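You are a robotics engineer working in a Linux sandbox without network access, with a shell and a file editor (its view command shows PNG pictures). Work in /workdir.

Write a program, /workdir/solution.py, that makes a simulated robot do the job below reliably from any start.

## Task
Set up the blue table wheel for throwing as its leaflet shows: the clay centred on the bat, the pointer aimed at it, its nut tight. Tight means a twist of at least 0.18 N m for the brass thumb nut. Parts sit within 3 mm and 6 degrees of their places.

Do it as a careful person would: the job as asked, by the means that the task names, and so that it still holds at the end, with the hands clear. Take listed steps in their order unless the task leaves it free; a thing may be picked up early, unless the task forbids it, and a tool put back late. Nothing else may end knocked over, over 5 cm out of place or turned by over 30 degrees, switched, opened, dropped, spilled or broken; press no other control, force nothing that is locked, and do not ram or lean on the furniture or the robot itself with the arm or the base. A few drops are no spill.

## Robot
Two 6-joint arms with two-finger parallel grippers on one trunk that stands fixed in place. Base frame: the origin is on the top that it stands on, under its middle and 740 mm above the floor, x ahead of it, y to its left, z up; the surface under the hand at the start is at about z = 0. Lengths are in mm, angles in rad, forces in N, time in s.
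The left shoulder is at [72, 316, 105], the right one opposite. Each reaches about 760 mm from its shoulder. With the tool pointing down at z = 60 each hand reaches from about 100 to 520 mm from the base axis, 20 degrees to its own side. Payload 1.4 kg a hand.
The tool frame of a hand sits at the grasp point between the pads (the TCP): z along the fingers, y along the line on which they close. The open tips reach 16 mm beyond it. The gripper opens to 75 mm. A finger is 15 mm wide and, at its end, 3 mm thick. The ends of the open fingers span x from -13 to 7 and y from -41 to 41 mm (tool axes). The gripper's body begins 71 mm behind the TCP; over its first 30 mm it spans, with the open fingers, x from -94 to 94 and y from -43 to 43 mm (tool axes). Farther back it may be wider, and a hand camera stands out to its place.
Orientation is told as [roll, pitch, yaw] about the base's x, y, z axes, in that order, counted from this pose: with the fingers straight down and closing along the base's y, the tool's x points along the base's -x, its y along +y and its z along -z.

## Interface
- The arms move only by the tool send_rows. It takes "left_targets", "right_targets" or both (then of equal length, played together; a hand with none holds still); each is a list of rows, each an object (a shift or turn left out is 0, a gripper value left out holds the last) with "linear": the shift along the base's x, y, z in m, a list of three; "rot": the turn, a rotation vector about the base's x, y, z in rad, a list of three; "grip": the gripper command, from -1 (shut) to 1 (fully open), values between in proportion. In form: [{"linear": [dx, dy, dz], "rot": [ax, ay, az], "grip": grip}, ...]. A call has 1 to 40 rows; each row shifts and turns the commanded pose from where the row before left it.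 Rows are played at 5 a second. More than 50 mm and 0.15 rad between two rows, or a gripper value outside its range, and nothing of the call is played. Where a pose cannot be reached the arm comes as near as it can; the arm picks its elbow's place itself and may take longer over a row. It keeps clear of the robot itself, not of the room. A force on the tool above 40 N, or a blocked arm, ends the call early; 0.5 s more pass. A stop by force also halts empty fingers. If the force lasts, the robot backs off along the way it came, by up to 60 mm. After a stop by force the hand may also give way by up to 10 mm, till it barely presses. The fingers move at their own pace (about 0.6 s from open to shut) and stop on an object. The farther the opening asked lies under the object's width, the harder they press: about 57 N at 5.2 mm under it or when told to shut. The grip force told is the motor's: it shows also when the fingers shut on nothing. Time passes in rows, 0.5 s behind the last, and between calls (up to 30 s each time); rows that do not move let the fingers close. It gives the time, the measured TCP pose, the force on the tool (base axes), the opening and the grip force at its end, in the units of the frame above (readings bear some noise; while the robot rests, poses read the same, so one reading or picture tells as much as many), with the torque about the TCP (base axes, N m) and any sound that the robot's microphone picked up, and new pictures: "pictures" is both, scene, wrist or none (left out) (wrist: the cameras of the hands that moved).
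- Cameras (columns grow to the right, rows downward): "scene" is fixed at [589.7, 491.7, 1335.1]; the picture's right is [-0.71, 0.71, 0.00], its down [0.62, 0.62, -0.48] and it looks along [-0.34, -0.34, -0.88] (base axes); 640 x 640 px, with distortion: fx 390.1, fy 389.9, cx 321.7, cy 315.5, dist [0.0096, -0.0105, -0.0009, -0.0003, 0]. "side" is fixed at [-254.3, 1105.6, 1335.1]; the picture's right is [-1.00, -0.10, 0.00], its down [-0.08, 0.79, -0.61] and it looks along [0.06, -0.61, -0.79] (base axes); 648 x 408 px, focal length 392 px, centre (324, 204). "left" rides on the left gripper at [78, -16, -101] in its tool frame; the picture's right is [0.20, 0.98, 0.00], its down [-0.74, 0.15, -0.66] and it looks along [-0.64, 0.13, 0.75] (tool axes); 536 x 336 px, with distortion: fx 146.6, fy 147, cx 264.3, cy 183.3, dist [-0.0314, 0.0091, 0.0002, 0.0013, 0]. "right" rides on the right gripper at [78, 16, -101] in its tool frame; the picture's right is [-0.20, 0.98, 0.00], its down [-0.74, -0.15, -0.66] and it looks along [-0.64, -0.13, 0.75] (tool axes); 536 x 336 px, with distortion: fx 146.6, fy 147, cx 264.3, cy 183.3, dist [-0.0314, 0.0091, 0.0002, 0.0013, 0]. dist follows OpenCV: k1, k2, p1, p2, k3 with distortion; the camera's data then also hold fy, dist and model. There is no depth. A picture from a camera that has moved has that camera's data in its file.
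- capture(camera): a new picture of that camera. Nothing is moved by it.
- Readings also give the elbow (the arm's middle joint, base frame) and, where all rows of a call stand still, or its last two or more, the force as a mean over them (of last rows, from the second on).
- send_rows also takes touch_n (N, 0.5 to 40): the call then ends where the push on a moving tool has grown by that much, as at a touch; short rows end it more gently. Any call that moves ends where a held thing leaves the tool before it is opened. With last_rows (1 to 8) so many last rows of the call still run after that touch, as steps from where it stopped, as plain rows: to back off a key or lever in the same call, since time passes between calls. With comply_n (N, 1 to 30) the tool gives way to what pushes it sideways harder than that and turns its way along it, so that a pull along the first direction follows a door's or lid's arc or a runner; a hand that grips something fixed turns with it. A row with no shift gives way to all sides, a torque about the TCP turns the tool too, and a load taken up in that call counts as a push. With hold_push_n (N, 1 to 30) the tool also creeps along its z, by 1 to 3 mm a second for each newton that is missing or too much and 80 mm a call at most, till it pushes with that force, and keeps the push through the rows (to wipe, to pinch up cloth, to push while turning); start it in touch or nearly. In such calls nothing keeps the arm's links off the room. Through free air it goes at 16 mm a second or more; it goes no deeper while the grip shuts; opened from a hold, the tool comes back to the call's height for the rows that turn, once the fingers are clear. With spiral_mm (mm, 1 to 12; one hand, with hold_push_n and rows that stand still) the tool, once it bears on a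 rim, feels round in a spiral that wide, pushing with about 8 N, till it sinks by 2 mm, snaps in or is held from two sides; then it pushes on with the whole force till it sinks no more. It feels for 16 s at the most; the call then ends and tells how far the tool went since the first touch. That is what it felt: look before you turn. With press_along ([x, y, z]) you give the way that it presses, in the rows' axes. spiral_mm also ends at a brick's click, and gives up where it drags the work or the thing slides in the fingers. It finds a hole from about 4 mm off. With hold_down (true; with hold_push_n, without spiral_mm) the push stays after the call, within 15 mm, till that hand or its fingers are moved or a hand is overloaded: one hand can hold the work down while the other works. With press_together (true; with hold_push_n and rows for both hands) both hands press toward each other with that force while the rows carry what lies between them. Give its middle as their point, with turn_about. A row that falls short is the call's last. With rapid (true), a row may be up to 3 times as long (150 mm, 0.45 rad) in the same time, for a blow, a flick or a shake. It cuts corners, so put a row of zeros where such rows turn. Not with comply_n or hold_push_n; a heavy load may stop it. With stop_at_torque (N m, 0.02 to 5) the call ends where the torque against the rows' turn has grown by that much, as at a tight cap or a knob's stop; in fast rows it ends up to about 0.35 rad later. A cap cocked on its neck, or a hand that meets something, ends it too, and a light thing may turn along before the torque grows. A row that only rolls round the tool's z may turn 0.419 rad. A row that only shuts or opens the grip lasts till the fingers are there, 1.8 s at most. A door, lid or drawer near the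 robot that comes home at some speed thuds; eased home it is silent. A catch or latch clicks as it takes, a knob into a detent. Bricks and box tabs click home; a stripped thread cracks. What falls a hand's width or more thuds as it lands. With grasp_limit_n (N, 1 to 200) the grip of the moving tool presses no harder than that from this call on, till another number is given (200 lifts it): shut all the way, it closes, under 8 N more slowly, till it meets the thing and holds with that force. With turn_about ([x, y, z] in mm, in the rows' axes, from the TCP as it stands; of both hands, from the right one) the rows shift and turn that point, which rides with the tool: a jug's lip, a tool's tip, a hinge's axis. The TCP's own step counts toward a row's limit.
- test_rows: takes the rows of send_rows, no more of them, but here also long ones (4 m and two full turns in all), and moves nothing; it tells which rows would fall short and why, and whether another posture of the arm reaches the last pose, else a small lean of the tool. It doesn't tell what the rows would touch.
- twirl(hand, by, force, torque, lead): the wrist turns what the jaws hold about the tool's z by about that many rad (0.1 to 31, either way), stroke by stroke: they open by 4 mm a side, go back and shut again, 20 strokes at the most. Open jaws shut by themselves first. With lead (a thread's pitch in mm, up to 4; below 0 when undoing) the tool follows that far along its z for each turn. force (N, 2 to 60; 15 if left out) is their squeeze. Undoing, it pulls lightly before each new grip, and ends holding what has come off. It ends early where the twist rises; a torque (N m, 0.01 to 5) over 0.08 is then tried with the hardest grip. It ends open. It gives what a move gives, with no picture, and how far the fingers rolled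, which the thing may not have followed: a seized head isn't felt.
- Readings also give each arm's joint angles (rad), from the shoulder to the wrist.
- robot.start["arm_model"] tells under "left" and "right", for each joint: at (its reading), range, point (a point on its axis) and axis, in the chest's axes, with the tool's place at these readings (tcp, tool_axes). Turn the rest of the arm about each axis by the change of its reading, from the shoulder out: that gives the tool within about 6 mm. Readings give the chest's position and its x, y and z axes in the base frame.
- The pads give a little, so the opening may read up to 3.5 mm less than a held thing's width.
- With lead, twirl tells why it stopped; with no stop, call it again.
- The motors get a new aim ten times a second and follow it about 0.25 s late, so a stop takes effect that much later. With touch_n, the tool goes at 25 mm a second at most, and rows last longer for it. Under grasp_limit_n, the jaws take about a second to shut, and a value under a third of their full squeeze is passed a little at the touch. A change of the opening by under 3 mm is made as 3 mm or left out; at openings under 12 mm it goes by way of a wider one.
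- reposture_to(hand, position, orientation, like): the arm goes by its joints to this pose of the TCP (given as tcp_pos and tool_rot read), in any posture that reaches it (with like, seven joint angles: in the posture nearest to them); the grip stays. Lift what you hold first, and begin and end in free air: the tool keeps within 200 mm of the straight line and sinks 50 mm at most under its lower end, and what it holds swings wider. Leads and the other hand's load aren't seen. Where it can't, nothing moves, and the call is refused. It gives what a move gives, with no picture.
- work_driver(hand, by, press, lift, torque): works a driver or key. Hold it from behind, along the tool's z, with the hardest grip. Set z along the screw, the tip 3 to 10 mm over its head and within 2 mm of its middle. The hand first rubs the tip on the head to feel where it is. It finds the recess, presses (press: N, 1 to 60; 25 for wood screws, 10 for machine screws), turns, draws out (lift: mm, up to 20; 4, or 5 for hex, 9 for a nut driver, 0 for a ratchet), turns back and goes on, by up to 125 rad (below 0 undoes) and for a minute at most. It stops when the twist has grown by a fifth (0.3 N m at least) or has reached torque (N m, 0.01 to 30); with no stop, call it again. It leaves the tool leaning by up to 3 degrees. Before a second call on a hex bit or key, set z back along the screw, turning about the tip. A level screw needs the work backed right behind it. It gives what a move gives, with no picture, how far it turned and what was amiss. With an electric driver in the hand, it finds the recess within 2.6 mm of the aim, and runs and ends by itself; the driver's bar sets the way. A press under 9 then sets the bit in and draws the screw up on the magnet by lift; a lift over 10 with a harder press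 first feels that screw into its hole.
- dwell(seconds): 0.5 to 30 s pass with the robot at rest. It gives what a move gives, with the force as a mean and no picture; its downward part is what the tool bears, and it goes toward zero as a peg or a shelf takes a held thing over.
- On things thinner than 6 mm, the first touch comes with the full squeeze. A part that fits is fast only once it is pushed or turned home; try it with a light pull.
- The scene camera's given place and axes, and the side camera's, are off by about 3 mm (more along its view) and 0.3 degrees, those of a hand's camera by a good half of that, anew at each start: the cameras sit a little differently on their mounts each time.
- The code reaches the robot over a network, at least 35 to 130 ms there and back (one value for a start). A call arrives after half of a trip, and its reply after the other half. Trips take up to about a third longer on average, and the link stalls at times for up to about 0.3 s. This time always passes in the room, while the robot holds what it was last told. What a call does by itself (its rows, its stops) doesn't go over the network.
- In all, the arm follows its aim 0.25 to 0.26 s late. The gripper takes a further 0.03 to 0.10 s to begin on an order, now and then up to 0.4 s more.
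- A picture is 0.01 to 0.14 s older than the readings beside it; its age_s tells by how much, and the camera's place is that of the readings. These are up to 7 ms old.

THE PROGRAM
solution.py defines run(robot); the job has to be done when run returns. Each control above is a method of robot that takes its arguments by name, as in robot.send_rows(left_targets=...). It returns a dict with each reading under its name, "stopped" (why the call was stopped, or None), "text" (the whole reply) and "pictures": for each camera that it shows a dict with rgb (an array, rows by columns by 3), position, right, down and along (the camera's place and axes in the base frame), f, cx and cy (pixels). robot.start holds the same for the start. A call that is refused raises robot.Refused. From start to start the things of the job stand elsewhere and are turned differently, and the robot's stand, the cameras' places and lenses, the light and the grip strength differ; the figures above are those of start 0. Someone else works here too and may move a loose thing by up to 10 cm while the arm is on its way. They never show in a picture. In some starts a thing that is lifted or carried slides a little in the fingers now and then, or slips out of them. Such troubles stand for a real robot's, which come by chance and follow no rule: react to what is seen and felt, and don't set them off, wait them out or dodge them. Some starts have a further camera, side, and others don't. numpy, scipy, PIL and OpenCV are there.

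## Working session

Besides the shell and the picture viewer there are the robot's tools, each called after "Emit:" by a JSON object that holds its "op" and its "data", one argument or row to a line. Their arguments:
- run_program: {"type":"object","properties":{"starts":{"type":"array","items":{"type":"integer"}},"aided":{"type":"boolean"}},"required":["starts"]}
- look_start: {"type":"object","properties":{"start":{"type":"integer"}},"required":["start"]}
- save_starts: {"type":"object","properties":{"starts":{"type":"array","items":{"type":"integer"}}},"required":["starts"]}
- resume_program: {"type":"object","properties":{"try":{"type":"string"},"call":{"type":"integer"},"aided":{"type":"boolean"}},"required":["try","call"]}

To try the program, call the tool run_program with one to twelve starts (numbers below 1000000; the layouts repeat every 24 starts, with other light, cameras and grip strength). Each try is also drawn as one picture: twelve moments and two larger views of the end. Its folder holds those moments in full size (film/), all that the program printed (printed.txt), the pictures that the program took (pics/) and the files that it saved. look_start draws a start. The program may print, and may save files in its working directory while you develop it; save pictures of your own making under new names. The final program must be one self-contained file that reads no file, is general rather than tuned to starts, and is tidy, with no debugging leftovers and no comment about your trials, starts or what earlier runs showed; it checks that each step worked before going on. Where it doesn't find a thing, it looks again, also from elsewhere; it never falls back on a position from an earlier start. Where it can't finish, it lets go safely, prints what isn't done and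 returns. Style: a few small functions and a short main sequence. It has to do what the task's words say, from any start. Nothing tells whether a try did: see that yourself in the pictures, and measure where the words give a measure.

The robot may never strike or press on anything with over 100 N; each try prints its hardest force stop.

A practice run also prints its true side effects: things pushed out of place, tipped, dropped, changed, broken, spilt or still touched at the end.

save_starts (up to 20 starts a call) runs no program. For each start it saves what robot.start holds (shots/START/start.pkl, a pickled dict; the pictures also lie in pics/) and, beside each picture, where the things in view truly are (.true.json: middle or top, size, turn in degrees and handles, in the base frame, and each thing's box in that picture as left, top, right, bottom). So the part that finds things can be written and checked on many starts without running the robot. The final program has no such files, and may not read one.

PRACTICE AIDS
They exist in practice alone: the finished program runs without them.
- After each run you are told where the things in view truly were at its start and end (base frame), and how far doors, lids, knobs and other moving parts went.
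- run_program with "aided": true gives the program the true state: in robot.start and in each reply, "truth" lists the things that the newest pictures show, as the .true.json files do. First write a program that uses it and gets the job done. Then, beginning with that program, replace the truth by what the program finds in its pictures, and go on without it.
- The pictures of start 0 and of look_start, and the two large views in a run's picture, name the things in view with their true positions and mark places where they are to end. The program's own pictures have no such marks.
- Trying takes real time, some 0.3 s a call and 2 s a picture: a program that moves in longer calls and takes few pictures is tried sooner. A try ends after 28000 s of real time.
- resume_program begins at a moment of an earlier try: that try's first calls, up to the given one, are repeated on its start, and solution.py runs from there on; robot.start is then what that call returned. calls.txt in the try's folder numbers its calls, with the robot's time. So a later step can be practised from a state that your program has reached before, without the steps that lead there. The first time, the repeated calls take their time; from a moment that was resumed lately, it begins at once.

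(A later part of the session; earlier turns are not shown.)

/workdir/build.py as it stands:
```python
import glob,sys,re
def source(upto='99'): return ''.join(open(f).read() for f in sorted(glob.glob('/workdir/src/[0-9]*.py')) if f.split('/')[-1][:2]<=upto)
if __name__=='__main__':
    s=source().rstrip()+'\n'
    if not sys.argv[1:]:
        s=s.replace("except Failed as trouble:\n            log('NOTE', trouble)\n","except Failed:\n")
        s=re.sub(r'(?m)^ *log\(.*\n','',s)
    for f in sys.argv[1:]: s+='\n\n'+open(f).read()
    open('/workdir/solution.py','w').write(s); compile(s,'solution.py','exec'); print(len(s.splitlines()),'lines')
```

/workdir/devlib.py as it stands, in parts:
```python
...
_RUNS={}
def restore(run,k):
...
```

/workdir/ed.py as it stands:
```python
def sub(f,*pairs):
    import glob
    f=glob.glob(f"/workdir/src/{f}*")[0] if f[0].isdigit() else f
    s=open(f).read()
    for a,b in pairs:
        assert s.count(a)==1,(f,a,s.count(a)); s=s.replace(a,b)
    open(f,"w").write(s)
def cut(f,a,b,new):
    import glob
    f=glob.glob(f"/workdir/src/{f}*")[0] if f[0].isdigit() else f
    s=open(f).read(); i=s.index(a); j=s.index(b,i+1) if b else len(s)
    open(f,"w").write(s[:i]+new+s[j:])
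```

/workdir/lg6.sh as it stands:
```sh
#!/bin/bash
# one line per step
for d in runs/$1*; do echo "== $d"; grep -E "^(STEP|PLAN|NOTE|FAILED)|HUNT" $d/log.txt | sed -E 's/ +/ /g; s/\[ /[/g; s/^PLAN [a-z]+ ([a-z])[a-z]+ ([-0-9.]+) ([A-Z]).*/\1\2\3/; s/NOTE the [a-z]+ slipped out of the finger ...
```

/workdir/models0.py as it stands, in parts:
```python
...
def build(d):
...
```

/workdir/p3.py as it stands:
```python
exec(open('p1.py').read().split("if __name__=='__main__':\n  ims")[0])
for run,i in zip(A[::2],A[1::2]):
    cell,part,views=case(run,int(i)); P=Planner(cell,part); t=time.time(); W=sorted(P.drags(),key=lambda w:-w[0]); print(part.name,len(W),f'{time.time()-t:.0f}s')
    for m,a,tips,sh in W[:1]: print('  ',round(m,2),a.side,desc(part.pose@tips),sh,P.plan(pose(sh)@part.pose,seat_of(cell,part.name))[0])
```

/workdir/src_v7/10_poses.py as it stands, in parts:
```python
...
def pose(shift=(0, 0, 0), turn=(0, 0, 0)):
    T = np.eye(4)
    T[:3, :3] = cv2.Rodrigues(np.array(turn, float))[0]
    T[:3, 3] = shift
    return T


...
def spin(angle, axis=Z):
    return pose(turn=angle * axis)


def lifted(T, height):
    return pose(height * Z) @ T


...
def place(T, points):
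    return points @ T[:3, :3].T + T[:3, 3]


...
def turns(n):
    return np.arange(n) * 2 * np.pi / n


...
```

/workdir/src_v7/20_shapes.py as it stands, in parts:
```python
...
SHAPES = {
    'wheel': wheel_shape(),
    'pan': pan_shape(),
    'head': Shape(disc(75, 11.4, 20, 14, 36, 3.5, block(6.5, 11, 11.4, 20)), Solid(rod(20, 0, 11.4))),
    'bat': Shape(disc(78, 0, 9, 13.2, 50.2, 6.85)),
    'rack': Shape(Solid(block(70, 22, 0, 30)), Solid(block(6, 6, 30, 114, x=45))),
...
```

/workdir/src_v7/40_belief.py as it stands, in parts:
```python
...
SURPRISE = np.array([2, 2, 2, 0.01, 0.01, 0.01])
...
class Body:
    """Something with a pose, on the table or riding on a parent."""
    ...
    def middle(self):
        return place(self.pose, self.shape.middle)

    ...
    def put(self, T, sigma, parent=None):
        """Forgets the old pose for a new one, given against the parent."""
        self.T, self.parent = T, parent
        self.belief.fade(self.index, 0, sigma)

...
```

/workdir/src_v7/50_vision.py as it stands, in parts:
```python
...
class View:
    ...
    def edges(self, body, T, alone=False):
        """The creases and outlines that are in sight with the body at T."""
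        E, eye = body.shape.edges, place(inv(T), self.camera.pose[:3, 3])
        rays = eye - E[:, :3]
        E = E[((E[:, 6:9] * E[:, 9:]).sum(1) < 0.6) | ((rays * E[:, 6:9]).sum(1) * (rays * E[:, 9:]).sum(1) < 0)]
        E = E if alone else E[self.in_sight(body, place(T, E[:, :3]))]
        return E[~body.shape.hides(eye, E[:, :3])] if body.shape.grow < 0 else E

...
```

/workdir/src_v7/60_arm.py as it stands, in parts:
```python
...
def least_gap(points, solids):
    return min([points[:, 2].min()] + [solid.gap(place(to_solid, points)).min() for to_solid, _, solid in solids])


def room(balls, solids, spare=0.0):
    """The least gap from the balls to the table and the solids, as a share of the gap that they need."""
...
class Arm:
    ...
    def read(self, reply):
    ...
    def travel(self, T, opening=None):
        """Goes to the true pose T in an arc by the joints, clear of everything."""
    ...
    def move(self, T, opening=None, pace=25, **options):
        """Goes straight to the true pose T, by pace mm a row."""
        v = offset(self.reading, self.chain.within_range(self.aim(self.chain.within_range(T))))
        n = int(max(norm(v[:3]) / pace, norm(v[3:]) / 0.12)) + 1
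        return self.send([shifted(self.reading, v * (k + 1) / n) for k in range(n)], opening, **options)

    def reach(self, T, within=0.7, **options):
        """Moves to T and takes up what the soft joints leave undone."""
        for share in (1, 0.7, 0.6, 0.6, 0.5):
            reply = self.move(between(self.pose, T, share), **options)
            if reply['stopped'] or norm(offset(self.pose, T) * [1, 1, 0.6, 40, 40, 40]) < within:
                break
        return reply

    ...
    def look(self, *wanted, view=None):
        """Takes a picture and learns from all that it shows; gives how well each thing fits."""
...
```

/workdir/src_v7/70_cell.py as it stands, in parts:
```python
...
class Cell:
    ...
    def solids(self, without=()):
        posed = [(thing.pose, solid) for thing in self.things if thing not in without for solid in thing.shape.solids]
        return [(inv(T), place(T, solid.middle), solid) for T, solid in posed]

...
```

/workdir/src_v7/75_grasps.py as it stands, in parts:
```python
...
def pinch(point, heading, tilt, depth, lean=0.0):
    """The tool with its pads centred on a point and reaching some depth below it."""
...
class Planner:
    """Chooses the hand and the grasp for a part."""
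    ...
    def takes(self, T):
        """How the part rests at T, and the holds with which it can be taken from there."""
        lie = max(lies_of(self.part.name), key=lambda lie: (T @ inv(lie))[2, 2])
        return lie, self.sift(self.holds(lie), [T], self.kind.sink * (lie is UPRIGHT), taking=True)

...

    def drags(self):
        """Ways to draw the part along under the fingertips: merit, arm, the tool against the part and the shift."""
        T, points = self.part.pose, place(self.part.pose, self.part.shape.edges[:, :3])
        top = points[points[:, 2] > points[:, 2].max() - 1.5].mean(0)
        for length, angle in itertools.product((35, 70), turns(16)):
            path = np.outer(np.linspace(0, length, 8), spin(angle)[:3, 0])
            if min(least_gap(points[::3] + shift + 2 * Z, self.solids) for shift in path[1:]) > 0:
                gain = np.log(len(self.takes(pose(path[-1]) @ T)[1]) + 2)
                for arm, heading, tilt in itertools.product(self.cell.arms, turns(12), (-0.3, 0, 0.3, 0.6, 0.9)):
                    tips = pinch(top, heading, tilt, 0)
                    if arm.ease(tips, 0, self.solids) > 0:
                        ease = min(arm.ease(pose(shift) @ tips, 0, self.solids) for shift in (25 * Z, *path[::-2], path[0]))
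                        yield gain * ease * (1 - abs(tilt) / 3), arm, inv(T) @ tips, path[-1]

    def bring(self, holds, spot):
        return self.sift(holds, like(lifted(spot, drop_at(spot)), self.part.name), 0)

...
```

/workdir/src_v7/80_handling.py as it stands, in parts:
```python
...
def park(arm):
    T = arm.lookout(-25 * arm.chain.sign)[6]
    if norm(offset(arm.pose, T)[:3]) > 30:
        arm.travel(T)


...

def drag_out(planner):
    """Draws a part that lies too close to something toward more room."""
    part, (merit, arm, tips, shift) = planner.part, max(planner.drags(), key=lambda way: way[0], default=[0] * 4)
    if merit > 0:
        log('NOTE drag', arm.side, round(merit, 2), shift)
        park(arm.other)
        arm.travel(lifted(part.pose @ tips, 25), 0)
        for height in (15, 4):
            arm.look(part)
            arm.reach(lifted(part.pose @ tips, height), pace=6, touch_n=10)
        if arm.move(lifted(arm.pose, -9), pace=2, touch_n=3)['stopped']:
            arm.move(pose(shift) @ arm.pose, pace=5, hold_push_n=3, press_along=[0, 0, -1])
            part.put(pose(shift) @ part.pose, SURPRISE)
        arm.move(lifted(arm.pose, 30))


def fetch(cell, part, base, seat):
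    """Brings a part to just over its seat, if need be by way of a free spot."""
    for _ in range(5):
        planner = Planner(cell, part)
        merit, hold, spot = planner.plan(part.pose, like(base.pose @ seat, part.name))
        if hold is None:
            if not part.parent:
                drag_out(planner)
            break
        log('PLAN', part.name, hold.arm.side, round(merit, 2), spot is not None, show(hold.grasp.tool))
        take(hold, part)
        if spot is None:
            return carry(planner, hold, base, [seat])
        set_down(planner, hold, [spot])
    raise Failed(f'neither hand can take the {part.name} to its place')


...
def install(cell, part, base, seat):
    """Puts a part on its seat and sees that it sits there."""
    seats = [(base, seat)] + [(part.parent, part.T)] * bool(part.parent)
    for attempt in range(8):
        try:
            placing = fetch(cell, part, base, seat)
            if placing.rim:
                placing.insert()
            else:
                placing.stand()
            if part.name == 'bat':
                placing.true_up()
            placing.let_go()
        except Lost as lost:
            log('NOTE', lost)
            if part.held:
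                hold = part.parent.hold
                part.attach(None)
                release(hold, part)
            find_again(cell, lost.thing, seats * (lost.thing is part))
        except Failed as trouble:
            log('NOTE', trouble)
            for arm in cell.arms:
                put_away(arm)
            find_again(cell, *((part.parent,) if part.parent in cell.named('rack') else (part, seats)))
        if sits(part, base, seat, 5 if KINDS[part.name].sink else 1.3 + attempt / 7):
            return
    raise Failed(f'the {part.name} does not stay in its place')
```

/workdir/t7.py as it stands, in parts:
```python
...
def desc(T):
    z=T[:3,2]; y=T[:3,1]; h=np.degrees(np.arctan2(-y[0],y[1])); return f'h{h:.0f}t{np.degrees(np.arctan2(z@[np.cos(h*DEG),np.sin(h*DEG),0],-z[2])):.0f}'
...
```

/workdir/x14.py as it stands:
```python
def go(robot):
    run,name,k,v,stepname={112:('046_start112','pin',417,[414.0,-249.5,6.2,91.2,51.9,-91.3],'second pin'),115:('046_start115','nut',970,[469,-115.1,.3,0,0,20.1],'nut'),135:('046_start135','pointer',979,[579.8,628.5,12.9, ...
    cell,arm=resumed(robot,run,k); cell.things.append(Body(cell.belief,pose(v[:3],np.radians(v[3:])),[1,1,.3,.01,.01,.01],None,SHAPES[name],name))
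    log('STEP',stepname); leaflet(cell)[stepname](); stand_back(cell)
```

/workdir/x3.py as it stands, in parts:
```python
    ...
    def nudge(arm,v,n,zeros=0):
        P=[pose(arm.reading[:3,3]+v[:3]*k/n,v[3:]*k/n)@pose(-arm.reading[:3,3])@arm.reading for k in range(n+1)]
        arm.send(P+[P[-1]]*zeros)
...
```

```bash
cd /workdir && python - <<'E'
from ed import *
cut('75',"    def drags(self):","    def bring(",'''    def nudges(self):
        """Ways to push the part along with the shut fingertips: merit, arm, the tool against the part and its shift."""
        T, points = self.part.pose, place(self.part.pose, self.part.shape.edges[:, :3])
        foot, all_solids = np.r_[self.part.middle[:2], points[:, 2].min() + 3.5], self.cell.solids()
        for length, angle in itertools.product((35, 70), turns(16)):
            way, (along, aside) = spin(angle)[:3, 0], ((points - foot) @ spin(angle)[:3, :2]).T
            path, start = np.outer(np.linspace(0, length, 8), way), foot + (along[abs(aside) < 10].min() - 9) * way
            if min(least_gap(points[::3] + shift + 2 * Z, self.solids) for shift in path[1:]) > 0:
                gain = np.log(len(self.takes(pose(path[-2]) @ T)[1]) + 2)
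                for arm, heading, tilt in itertools.product(self.cell.arms, turns(12), (-0.3, 0, 0.3, 0.6, 0.9)):
                    tips = pinch(start, heading, tilt, 0)
                    if arm.ease(tips, 0, all_solids) > 0:
                        ease = min(arm.ease(pose(shift) @ tips, 0, self.solids) for shift in (25 * Z, *path[::-2], path[0]))
                        yield gain * min(ease, arm.ease(tips, 0, all_solids)), arm, inv(T) @ tips, path[-1]

''')
cut('80',"def drag_out(planner):","def fetch(",'''def nudge(planner):
    """Pushes a part that no hand can take where it lies toward more room."""
    part, (merit, arm, tips, shift) = planner.part, max(planner.nudges(), key=lambda way: way[0], default=[0] * 4)
    if merit > 0:
        log('NOTE nudge', arm.side, round(merit, 2), shift)
        park(arm.other)
        arm.travel(lifted(part.pose @ tips, 35), 0)
        for height in (20, 0):
            arm.look(part)
            arm.reach(lifted(part.pose @ tips, height), 1.2, pace=4, touch_n=6)
        arm.move(pose(shift) @ arm.pose, pace=4, touch_n=8)
        part.put(pose(0.7 * shift) @ part.pose, SURPRISE)
        arm.move(lifted(arm.pose, 35))


''')
sub('80',("drag_out(planner)","nudge(planner)"))
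sub('p3.py',("P.drags()","P.nudges()"))
E
cat > p4.py <<'E'
import build,sys; exec(build.source('90')); exec(open('devlib.py').read())
def log(*a): pass
exec(open('t7.py').read().split('def log(*a): pass\n')[1].split('def world')[0])
for run,name,k,v in [('046_start112','pin',417,[414.0,-249.5,6.2,91.2,51.9,-91.3]),('046_start115','nut',970,[469,-115.1,.3,0,0,20.1]),('046_start135','pointer',979,[579.8,628.5,12.9,-71.8,-70.1,74.1])]:
    cell,arm,view,w=restore(run,k); part=Body(cell.belief,pose(v[:3],np.radians(v[3:])),[1,1,.3,.01,.01,.01],None,SHAPES[name],name); cell.things.append(part)
    P=Planner(cell,part); t=time.time(); W=sorted(P.nudges(),key=lambda w:-w[0]); print(name,len(W),f'{time.time()-t:.0f}s')
    for m,a,tips,sh in W[:3]: print('  ',round(m,2),a.side,desc(part.pose@tips),(part.pose@tips)[:3,3],sh)
    _RUNS.clear()
E
python p4.py
```

```text
pin 74 8s
   5.08 right h90t0 [ 428.09 -252.46   19.7 ] [-64.67  26.79   0.  ]
   4.13 right h90t0 [ 428.09 -252.46   19.7 ] [-32.34  13.39   0.  ]
   3.47 left h-60t52 [ 424.03 -247.23   19.21] [-64.67  26.79   0.  ]
nut 2 2s
   0.21 right h90t17 [ 489.5  -121.54   21.18] [-64.67  26.79   0.  ]
   0.17 right h90t17 [ 489.5  -121.54   21.18] [-32.34  13.39   0.  ]
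pointer 22 1s
   0.56 left h-0t52 [544.01 628.83  19.9 ] [13.39 32.34  0.  ]
   0.56 left h-0t52 [562.08 607.04  19.9 ] [ 0. 35.  0.]
   0.56 left h-0t52 [562.08 607.04  19.9 ] [ 0. 70.  0.]
```

```bash
cd /workdir && python - <<'E'
from ed import *
sub('75',("@ T)[1]) + 2)","@ T)[1]) + 2.2 - way[0])"))
E
python p4.py; python build.py devhook.py x14.py
```

```text
pin 74 8s
   5.08 right h90t0 [ 428.09 -252.46   19.7 ] [-64.67  26.79   0.  ]
   4.15 right h90t0 [ 428.09 -252.46   19.7 ] [-32.34  13.39   0.  ]
   3.48 left h-60t52 [ 424.03 -247.23   19.21] [-64.67  26.79   0.  ]
nut 2 2s
   0.21 right h90t17 [ 489.5  -121.54   21.18] [-64.67  26.79   0.  ]
   0.18 right h90t17 [ 489.5  -121.54   21.18] [-32.34  13.39   0.  ]
pointer 22 1s
   0.63 left h-0t52 [562.08 607.04  19.9 ] [ 0. 35.  0.]
   0.63 left h-0t52 [562.08 607.04  19.9 ] [ 0. 70.  0.]
   0.48 left h-0t52 [544.01 628.83  19.9 ] [13.39 32.34  0.  ]
2052 lines
```

Emit:
{"op": "resume_program", "data": {
  "try": "046_start115",
  "call": 970,
  "aided": true
}}

```text
start 115: the program ran to its end; ended at 3432 s after 186 calls; force stops 0; side effects: pk stock was pushed out of place; picture: runs/050_start115/film.png
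truly, at the start (base frame, mm): splash pan half middle [390.0, 349.0, 20.0], turned 1.0 degrees; splash pan half middle [385.0, 495.0, 20.0], turned 0.0 degrees; aluminium head middle [303.0, -110.0, 10.0], turned -80.0 degrees; small red bat middle [498.0, -102.0, 33.0], turned -90.0 degrees; stiff clay ball middle [174.0, -243.0, 22.0], turned -99.0 degrees; bat pin middle [368.0, -266.0, 29.0], turned -107.0 degrees; bat pin middle [411.0, -279.0, 29.0], turned -107.0 degrees; gauge post middle [459.0, -293.0, 72.0], turned -107.0 degrees; gauge pointer middle [546.0, 410.0, 8.0], turned -86.0 degrees; brass thumb nut middle [635.0, -146.0, 7.0], turned -80.0 degrees; pin rack middle [416.0, -280.0, 15.0], turned -107.0 degrees; blue bar die middle [416.0, -370.0, 5.0], turned -90.0 degrees; red strap die middle [338.0, -370.0, 5.0], turned -90.0 degrees; white piston middle [495.0, -370.0, 19.0], turned -90.0 degrees; table wheel middle [380.0, 130.0, 56.0], turned -90.0 degrees; banded barrel middle [360.0, -460.0, 37.0], turned -90.0 degrees
truly, at the end (base frame, mm): splash pan half middle [318.0, 129.0, 86.0], turned 90.0 degrees; splash pan half middle [441.0, 129.0, 86.0], turned -90.0 degrees; aluminium head middle [380.0, 130.0, 104.0], turned -90.0 degrees; small red bat middle [379.0, 130.0, 119.0], turned -90.0 degrees; stiff clay ball middle [379.0, 130.0, 145.0], turned -4.0 degrees; gauge post middle [481.0, 30.0, 134.0], turned -45.0 degrees; gauge pointer middle [448.0, 62.0, 179.0], turned -45.0 degrees; brass thumb nut middle [479.0, 31.0, 204.0], turned 68.0 degrees; banded barrel middle [360.0, -460.0, 37.0], turned -90.0 degrees; red strap die middle [338.0, -370.0, 5.0], turned -90.0 degrees; die ring middle [265.0, -460.0, 7.0],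 turned -90.0 degrees; yellow coil die middle [260.0, -370.0, 5.0], turned -90.0 degrees; blue bar die middle [416.0, -370.0, 5.0], turned -90.0 degrees; clay slug middle [475.0, -455.0, 24.0], turned -90.0 degrees; pin rack middle [416.0, -283.0, 15.0], turned -106.0 degrees; white piston middle [495.0, -370.0, 19.0], turned -90.0 degrees
```

Emit:
{"op": "resume_program", "data": {
  "try": "046_start112",
  "call": 417,
  "aided": true
}}

```text
start 112: the program ran to its end; ended at 2056 s after 243 calls; force stops 0; side effects: none; picture: runs/051_start112/film.png
truly, at the start (base frame, mm): splash pan half middle [293.0, 341.0, 20.0], turned 4.0 degrees; splash pan half middle [379.0, 493.0, 20.0], turned 0.0 degrees; aluminium head middle [317.0, -95.0, 10.0], turned -88.0 degrees; small red bat middle [494.0, -111.0, 33.0], turned -94.0 degrees; stiff clay ball middle [196.0, -193.0, 22.0], turned -92.0 degrees; bat pin middle [355.0, -286.0, 29.0], turned -88.0 degrees; bat pin middle [400.0, -284.0, 29.0], turned -88.0 degrees; gauge post middle [450.0, -283.0, 72.0], turned -88.0 degrees; gauge pointer middle [555.0, 246.0, 8.0], turned -93.0 degrees; brass thumb nut middle [635.0, -212.0, 7.0], turned -91.0 degrees; pin rack middle [405.0, -284.0, 15.0], turned -88.0 degrees; blue bar die middle [416.0, -370.0, 5.0], turned -90.0 degrees; red strap die middle [338.0, -370.0, 5.0], turned -90.0 degrees; white piston middle [495.0, -370.0, 19.0], turned -90.0 degrees; banded barrel middle [360.0, -460.0, 37.0], turned -90.0 degrees; table wheel middle [380.0, 130.0, 56.0], turned -90.0 degrees
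truly, at the end (base frame, mm): splash pan half middle [319.0, 129.0, 86.0], turned 91.0 degrees; splash pan half middle [442.0, 130.0, 86.0], turned -90.0 degrees; aluminium head middle [380.0, 130.0, 104.0], turned -88.0 degrees; small red bat middle [494.0, -111.0, 33.0], turned -94.0 degrees; stiff clay ball middle [196.0, -193.0, 22.0], turned -92.0 degrees; bat pin middle [378.0, 187.0, 113.0], turned 3.0 degrees; bat pin middle [382.0, 72.0, 113.0], turned -22.0 degrees; gauge post middle [459.0, -284.0, 72.0], turned -90.0 degrees; gauge pointer middle [555.0, 246.0, 8.0], turned -93.0 degrees; brass thumb nut middle [635.0, -212.0, 7.0], turned -91.0 degrees; banded barrel middle [360.0, -460.0, 37.0], turned -90.0 degrees; red strap die middle [338.0, -370.0, 5.0], turned -90.0 degrees; die ring middle [265.0, -460.0, 7.0], turned -90.0 degrees; yellow coil die middle [260.0, -370.0, 5.0], turned -90.0 degrees; blue bar die middle [416.0, -370.0, 5.0], turned -90.0 degrees; clay slug middle [475.0, -455.0, 24.0], turned -90.0 degrees
```

```bash
cd /workdir && ./lg6.sh 050; ./lg6.sh 051; grep -hE "FOUND" runs/05[01]*/log.txt
```

```text
== runs/050_start115
 nut !nudge right 0.22 [-64.67 26.79 0. ] !neither hand can take the nut to its place H3:0.82 H5:0.79 l0.88F SLIP H3:0.68 H5:0.67 r0.61T r1.0F SLIP H3:0.83 H5:0.78 l0.88F SLIP H3:0.8 H5:0.78 l0.88F 
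== runs/051_start112
 second pin !nudge right 5.08 [-64.67 26.79 0. ] !neither hand can take the pin to its place H3:0.38 H5:0 H3:0 H3:0.63 H5:0.62 !nudge right 5.54 [-64.67 26.79 0. ] !neither hand can take the pin to its place H3:0.52 H5:0.62 !nudge right 5.32 [-70. 0. 0.] !neither hand can take the pin to its place H3:0.57 H5:0.59 !nudge right 4.98 [49.5 49.5 0. ] !neither hand can take the pin to its place H3:0.69 H5:0.64 r0.32T SLIP H3:0.65 H5:0.67 r0.32T r0.78F 
   FOUND nut [ 419.5 -111.5    0.5   -0.     0.   179.3]
   FOUND nut [ 394.9 -117.3   14.1 -119.   134.9   -0. ]
   FOUND nut [ 257.7 -104.4   -0.1   -0.1   -0.  -176.4]
   FOUND nut [393.8 -72.3   0.2   0.    0.  121.1]
   FOUND pin [ 375.8 -249.1    6.1   59.7   74.9  -59.7]
   FOUND pin [ 349.9 -253.     6.2   41.9   82.7  -41.9]
   FOUND pin [ 327.6 -259.1    6.2   16.7   88.9  -16.7]
   FOUND pin [ 370.8 -215.     5.8   24.7   87.5  -24.7]
   FOUND pin [ 370.1 -214.3    6.3   27.4   87.   -27.4]
```

```bash
cd /workdir && python - <<'E'
from ed import *
sub('80',("for attempt in range(8):","for attempt in range(12):"),("1.3 + attempt / 7","1.3 + attempt / 10"))
E
cat src/20_shapes.py src/30_kinematics.py src/40_belief.py
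```

```text
# --------------------------------------------------------------------- shapes

def lathe(profile, x=0, y=0, sides=24):
    a = np.linspace(0, 2 * np.pi, sides, endpoint=False)
    return np.array([(x + r * np.cos(t), y + r * np.sin(t), z) for r, z in profile for t in a])


def rod(r, z0, z1, x=0, y=0, sides=24):
    return lathe([(r, z0), (r, z1)], x, y, sides)


def half_lathe(profile, sides):
    return np.array([(r * np.cos(t), r * np.sin(t), z) for r, z in profile
                     for t in np.linspace(1 / r, np.pi - 1 / r, sides + 1)])


def block(hx, hy, z0, z1, x=0, y=0):
    return np.array(list(itertools.product((x - hx, x + hx), (y - hy, y + hy), (z0, z1))), float)


def edge_points(a, b, normals):
    """Rows of a point on the edge, the stretch it stands for and both faces' normals."""
    n = int(norm(b - a) / 2.5) + 1
    return [np.r_[a + (b - a) * (k + 0.5) / n, (b - a) / n, normals] for k in range(n)]


class Solid:
    """The convex hull of some points, less convex holes."""

    def __init__(self, points, *holes):
        hull = ConvexHull(points)
        self.planes = hull.equations[np.unique(hull.equations.round(4) + 0.0, axis=0, return_index=True)[1]]
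        self.middle = (points.min(0) + points.max(0)) / 2
        self.radius = norm(points - self.middle, axis=1).max()
        self.holes = [Solid(hole) for hole in holes]
        normal, rows = hull.equations[:, :3], []
        for i, (corners, neighbours) in enumerate(zip(hull.simplices, hull.neighbors)):
            for k, j in enumerate(neighbours):
                if j > i and normal[i] @ normal[j] < 0.99999:
                    rows += edge_points(*points[np.delete(corners, k)], np.r_[normal[i], normal[j]])
        self.edges = np.array(rows)
        rims = []
        for hole in self.holes:
            E = hole.edges
            rims.append(E[((E[:, 6:9] * E[:, 9:]).sum(1) < 0.8) & (self.depth(E[:, :3]) < 0.1)]
                        * np.repeat([1, -1], 6))
            hole.planes = hole.planes[norm(hole.planes[:, None] - self.planes, axis=2).min(1) > 1e-3]
        E = np.vstack([self.edges] + rims)
        self.edges = E[self.gap(E[:, :3]) < 0.1]

    def depth(self, points):
        return (points @ self.planes[:, :3].T + self.planes[:, 3]).max(1)

    def gap(self, points):
        """At most the distance from each point to the solid; negative inside it."""
        return np.max([self.depth(points)] + [-hole.depth(points) for hole in self.holes], 0)

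    def span(self, eye, rays, grow):
        slope = rays @ self.planes[:, :3].T
        slope[np.abs(slope) < 1e-9] = 1e-9
        t = (grow - self.planes[:, 3] - self.planes[:, :3] @ eye) / slope
        return np.where(slope < 0, t, 0).max(1), np.where(slope > 0, t, 1).min(1)

    def hides(self, eye, points, grow):
        """Which of the points can't be seen from the eye."""
        hidden = crosses(eye, points, self.middle, self.radius + 3)
        if hidden.any():
            rays = points[hidden] - eye
            enter, leave = self.span(eye, rays, grow)
            inside = np.minimum(leave, 1) - np.maximum(enter, 0)
            for hole in self.holes:
                a, b = hole.span(eye, rays, 0.1)
                inside -= (np.minimum(b, leave) - np.maximum(a, enter)).clip(0)
            hidden[hidden] = inside * norm(rays, axis=1) > 0.2
        return hidden


def crosses(eye, points, middle, radius):
    """Which lines from the eye to the points pass through a ball."""
    rays = points - eye
    t = (rays @ (middle - eye) / (rays ** 2).sum(1)).clip(0, 1)
    return norm(eye + rays * t[:, None] - middle, axis=1) < radius


class Shape:
    def __init__(self, *solids, edges=None, grow=-0.05):
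        self.solids, self.grow = solids, grow
        self.edges = np.vstack([s.edges for s in solids]) if edges is None else edges
        points = np.vstack([s.edges[:, :3] for s in solids])
        self.middle = (points.min(0) + points.max(0)) / 2
        self.radius = norm(points - self.middle, axis=1).max()
        self.large = self.radius > 70
        self.points = points[np.unique((points / 8).round(), axis=0, return_index=True)[1]]

    def hides(self, eye, points):
        hidden = crosses(eye, points, self.middle, self.radius + 3)
        if hidden.any():
            hidden[hidden] = np.any([solid.hides(eye, points[hidden], self.grow) for solid in self.solids], 0)
        return hidden


DECK = 66.3
SOCKET = pose((101.9, -101.9, 0), np.pi / 4 * Z)


def wheel_shape():
    corner = [8 * np.array([np.cos(a) * np.cos(e), np.sin(a) * np.cos(e), np.sin(e)])
              for a, e in itertools.product(np.linspace(0, np.pi / 2, 4), repeat=2)]
    body = np.array([(i * (117 + x), j * (117 + y), h) for i in (1, -1) for j in (1, -1)
                     for x, y, z in corner for h in (DECK - 8 + z, 8 - z)])
    pegs = [Solid(lathe([(4, DECK), (4, 80), (2.5, 82)], i * 55.2, j * 75.6))
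            for i in (1, -1) for j in (1, -1)]
    return Shape(Solid(body), *pegs,
                 Solid(lathe([(20, DECK), (20, 81.3), (19, 82.3)], sides=32)), Solid(rod(14, 82.3, 94.3)),
                 Solid(np.vstack([block(6, 10.5, 94.3, 110.5), block(5, 10.5, 94.3, 112)])),
                 Solid(place(SOCKET, block(11.8, 11.8, DECK, 96.3)), place(SOCKET, block(6.5, 6.5, DECK, 96.3))))


def pan_shape():
    return Shape(Solid(half_lathe([(114.6, 0), (122, 40)], 48),
                       lathe([(111.3, 3.6), (118.1, 40)], sides=96), rod(24.4, 0, 5)),
                 Solid(half_lathe([(28.3, 3.6), (28.3, 19.6)], 16), rod(24.4, 3.6, 19.6, sides=32)),
                 *[Solid(rod(8.7, 3.6, 18, i * 75.7, 55.4), rod(4.75, 3.6, 18, i * 75.7, 55.4)) for i in (1, -1)])


def disc(r, z0, z1, finger_hole, finger_x, pin_hole, *holes):
    return Solid(rod(r, z0, z1, sides=96), *holes,
                 *[rod(finger_hole, z0, z1, x=i * finger_x, sides=32) for i in (1, -1)],
                 *[rod(pin_hole, z0, z1, y=i * 58.1, sides=16) for i in (1, -1)])


def finger_shape(side):
    """One finger, its pad in the plane y = 0, with the two edges that stand out in pictures."""
    flip = np.array([1, side, 1])
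    levels = [np.array([(x0, 0, z), (7.1, 0, z), (7.1, thick, z), (x0 + slant, thick, z)]) * flip
              for z, x0, thick, slant in ((16, -3.5, 2.6, 0), (-12, -28, 7.4, 8), (-50, -62, 25, 30), (-75, -88, 30, 0))]
    lines = [[(7.0, 3.0, 13), (7.1, 7.4, -12), (7.3, 18.2, -38)],
             [(-7.1, -0.2, 12), (-29.3, 1.0, -12), (-54.3, 2.8, -40)]]
    edges = [row for line in np.array(lines) * flip for a, b in zip(line, line[1:])
             for row in edge_points(a, b, np.zeros(6))]
    return Shape(*[Solid(np.vstack(pair)) for pair in zip(levels, levels[1:])], edges=np.array(edges), grow=1.2)


SHAPES = {
    'wheel': wheel_shape(),
    'pan': pan_shape(),
    'head': Shape(disc(75, 11.4, 20, 14, 36, 3.5, block(6.5, 11, 11.4, 20)), Solid(rod(20, 0, 11.4))),
    'bat': Shape(disc(78, 0, 9, 13.2, 50.2, 6.85)),
    'rack': Shape(Solid(block(70, 22, 0, 30)), Solid(block(6, 6, 30, 114, x=45))),
    'bare rack': Shape(Solid(block(70, 22, 0, 30), block(6.5, 6.5, 4, 30, x=45), *[rod(3.5, 10, 30, x, sides=12) for x in (-50, -5)])),
    'pin': Shape(Solid(lathe([(6, 0), (6, 8.5), (4.5, 10)])), Solid(rod(3, -12, 0, sides=16))),
    'ball': Shape(Solid(lathe([(21.5, 0), (24.3, 4.1), (25.5, 8.2), (26, 13)] +
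                              [(26 * np.cos(e), 20.4 + 23.8 * np.sin(e)) for e in np.linspace(0, 1.45, 10)], sides=32))),
    'post': Shape(Solid(block(6, 6, 1.7, 110.3)), Solid(block(4, 4, 110.3, 122.5)), Solid(rod(2.8, 122.5, 136, sides=16))),
    'pointer': Shape(Solid(block(11, 11, 0, 14.8), block(4.5, 4.5, 0, 14.8)), Solid(block(32.3, 6, 0.5, 9.4, x=43.3)),
                     Solid(np.vstack([block(0, 6, 2, 8, x=75.6), block(0, 0.5, 5, 6, x=100)]))),
    'nut': Shape(Solid(rod(13.2, 4, 14.2, sides=32), rod(3.1, 4, 14.2, sides=16)), Solid(rod(7, 0, 4))),
}
FINGERS = {side: finger_shape(side) for side in (1, -1)}
PALM = Shape(Solid(block(50, 75, -200, -62, x=-43)), edges=np.zeros((0, 12)))


# ----------------------------------------------------------------- kinematics

LOWER = np.array([-2.583, -1.536, 0.035, -1.536, 0.035, -2.059])
UPPER = np.array([3.019, 2.059, 3.054, 1.536, 3.107, 2.059])
STRAIGHT = np.array([0, 0, np.pi / 2, 0, np.pi / 2, 0])
FLANGE = pose((166.3, 0, -44), np.pi / 2 * Y)
MASSES = [(1, (0, 0, 132), 1.4), (2, (120, 0, 55), 1.0), (3, (50, 0, 40), 0.45),
          (4, (10, 0, 0), 0.4), (6, (-35, 0, -90), 0.7)]


class Chain:
    """The joints of one arm; sign is 1 for the right arm and -1 for the left."""

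    def __init__(self, sign):
        self.sign = sign
        self.links = np.array([(60, -300 * sign, 105), (20, 0, 0), (0, 0, 264), (245, 0, 60), (74, 0, 0), (0, 0, 0)])
        self.axes = np.array([sign * Z, Y, Y, Y, -sign * Z, sign * X])

    def frames(self, q):
        """The frames of the six joints and of the tool."""
        F = list(itertools.accumulate(map(pose, self.links, self.axes * (q - STRAIGHT)[:, None]), np.matmul))
        return np.array(F + [F[-1] @ FLANGE])

    def screws(self, F):
        """The motion that each joint gives, one to a column."""
        axes = (F[:6, :3, :3] @ self.axes[:, :, None])[:, :, 0]
        return np.c_[np.cross(F[:6, :3, 3], axes), axes].T

    def loads(self, F, payload):
        """The torque of gravity on each joint, in N m."""
        screws, torque = self.screws(F), np.zeros(6)
        for link, point, mass in MASSES + [(6, *payload)]:
            x, y, _ = place(F[link], np.array(point))
            torque[:link + 1] -= 9.8e-3 * mass * (np.array([0, 0, 1, y, -x, 0]) @ screws)[:link + 1]
        return torque

    def joints(self, T):
        """The joint angles for a pose of the tool, and how far they are from their limits."""
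        x, y, z = T[:3, 3] - 44 * T[:3, 0] - 166.3 * T[:3, 2] - self.links[0]
        heading = np.arctan2(y, x)
        M = spin(-heading) @ T
        yaw, pitch = np.arcsin(np.clip(M[1, 2], -1, 1)), np.arctan2(-M[2, 2], M[0, 2])
        M = spin(-yaw) @ spin(-pitch, Y) @ M
        out, up = np.hypot(x, y) - 20 - 74 * np.cos(pitch), z + 74 * np.sin(pitch)
        forearm, reach = np.hypot(245, 60), np.hypot(out, up)
        bend = np.arccos(np.clip((reach ** 2 - 264 ** 2 - forearm ** 2) / (2 * 264 * forearm), -1, 1))
        shoulder = np.arctan2(out, up) - np.arctan2(forearm * np.sin(bend), 264 + forearm * np.cos(bend))
        elbow = bend + np.arctan2(60, 245)
        q = np.array([self.sign * heading, shoulder, elbow, pitch + np.pi / 2 - shoulder - elbow,
                      np.pi / 2 - self.sign * yaw, self.sign * np.arctan2(M[2, 1], M[1, 1])])
        return q, min((q - LOWER).min(), (UPPER - q).min(), (264 + forearm - reach) / 100)

    def within_range(self, T):
        """The pose at T's place that is turned just so far that no joint comes to its stop."""
        for _ in range(3):
            near = self.frames(self.joints(T)[0].clip(LOWER + 0.005, UPPER - 0.005))[6]
            T = pose(T[:3, 3] - near[:3, 3]) @ near
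        return T


@functools.lru_cache
def hand_balls(opening, sign):
    """Balls (x, y, z, r) in the tool frame that fill the fingers, the palm and the camera."""
    balls = []
    for side in (1, -1):
        for z, x0, x1, thick in ((14.5, -2, 5.5, 3), (8, -9, 5, 4), (0, -16, 4.5, 5.3), (-12, -25, 3.5, 7.4),
                                 (-25, -34, 1, 13), (-38, -44, -2, 18), (-52, -68, -7, 28)):
            count = 2 + int((x1 - x0) / max(thick, 6))
            balls += [(x, side * (opening + thick) / 2, z, thick / 2) for x in np.linspace(x0, x1, count)]
        balls += [(x, side * y, -74, 15) for x in (-10, -44, -78) for y in (12, max(36, opening / 2 + 14))]
    balls += [(x, sign * x / 5, -109, 6) for x in (0, 20, 40, 60)] + [(85.5, sign * 17.6, -109, 16)]
    return np.array(balls + [(-44, 0, -105, 33), (-44, 0, -140, 33), (-44, 0, -175, 36)])


ARM_BALLS = {2: np.array([(x, 0, 60, 36) for x in range(0, 250, 50)]),
             3: np.array([(0, 0, 0, 42), (37, 0, 40, 38), (74, 0, 55, 40)])}


def place_balls(T, balls):
    return np.c_[place(T, balls[:, :3]), balls[:, 3]]


# ----------------------------------------------------------------- the filter

SURPRISE = np.array([2, 2, 2, 0.01, 0.01, 0.01])
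SLIDE = np.array([2, 0.1, 2, 0.005, 0.1, 0.005])
TURNED = np.array([0, 0, 0, 0, 0, 0.08])


class Belief:
    """Small corrections to all poses and to both arms' models, with their covariance."""

    def __init__(self):
        self.mean, self.cov = np.zeros(0), np.zeros((0, 0))

    def add(self, sigma):
        n = len(self.mean)
        self.mean, self.cov = np.pad(self.mean, (0, len(sigma))), np.pad(self.cov, (0, len(sigma)))
        index = np.arange(n, n + len(sigma))
        self.fade(index, 0, sigma)
        return index

    def fade(self, index, keep, sigma):
        """Keeps this share of what is known about some corrections."""
        self.mean[index] *= keep
        self.cov[index] *= np.reshape(keep, (-1, 1))
        self.cov[:, index] *= keep
        self.cov[index, index] += (1 - np.square(keep)) * np.square(sigma)

    def learn(self, H, error, sigma):
        """Takes in that H times the change of the corrections is the error, give or take sigma."""
        gain = self.cov @ H.T @ inv(H @ self.cov @ H.T + np.diag(np.square(sigma)))
        self.mean = self.mean + gain @ error
        self.cov = self.cov - gain @ H @ self.cov


class Body:
    """Something with a pose, on the table or riding on a parent."""

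    def __init__(self, belief, T, sigma=(), parent=None, shape=None, name=''):
        self.belief, self.T, self.parent, self.shape, self.name = belief, T, parent, shape, name
        self.index, self.faint = belief.add(sigma), False

    @property
    def local(self):
        return self.T @ step(self.belief.mean[self.index]) if len(self.index) else self.T

    @property
    def pose(self):
        return self.parent.pose @ self.local if self.parent else self.local

    @property
    def middle(self):
        return place(self.pose, self.shape.middle)

    @property
    def held(self):
        return isinstance(self.parent, Arm)

    def jacobian(self):
        J = self.parent.jacobian() if self.parent else np.zeros((6, len(self.belief.mean)))
        if len(self.index):
            J[:, self.index] += adjoint(self.pose)
        return J

    def motion_against(self, other):
        """How the corrections move this body against another, in this body's axes."""
        return adjoint(inv(self.pose)) @ (self.jacobian() - (other.jacobian() if other else 0))

    def put(self, T, sigma, parent=None):
        """Forgets the old pose for a new one, given against the parent."""
        self.T, self.parent = T, parent
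        self.belief.fade(self.index, 0, sigma)

    def attach(self, parent):
        """From now on the body rides on the parent, where it is."""
        belief, F = self.belief, np.eye(len(self.belief.mean))
        F[self.index] = self.motion_against(parent)
        self.T, self.parent = (inv(parent.pose) if parent else np.eye(4)) @ self.pose, parent
        belief.mean[self.index] = 0
        belief.cov = F @ belief.cov @ F.T

    @property
    def slack(self):
        """How far the body may have moved unnoticed, and the frame in whose axes that is told."""
        return (SLIDE, self.parent.pose @ pose(8 * Z)) if self.held else (SURPRISE, self.pose)

    def spread(self, sigma, frame):
        A = adjoint(inv(self.pose) @ frame)
        return A * np.square(sigma) @ A.T

    def loosen(self, sigma, frame):
        """The body may have moved by about sigma in the frame's axes."""
        self.belief.cov[np.ix_(self.index, self.index)] += self.spread(sigma, frame)

    def settle(self, T, sigma, frame, other=None):
        """The body is known to lie at T against the other, give or take sigma in the frame's axes."""
        H = adjoint(inv(frame) @ self.pose) @ self.motion_against(other)
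        self.belief.learn(H, offset(np.eye(4), inv(frame) @ T @ inv(self.pose) @ frame), sigma)
```

```bash
cd /workdir && rm -rf src_v7 && cp -r src src_v7 && python build.py devhook.py; df -h . | tail -1
```

```text
2046 lines
/dev/vda        252G   11G   71G  14% /
```

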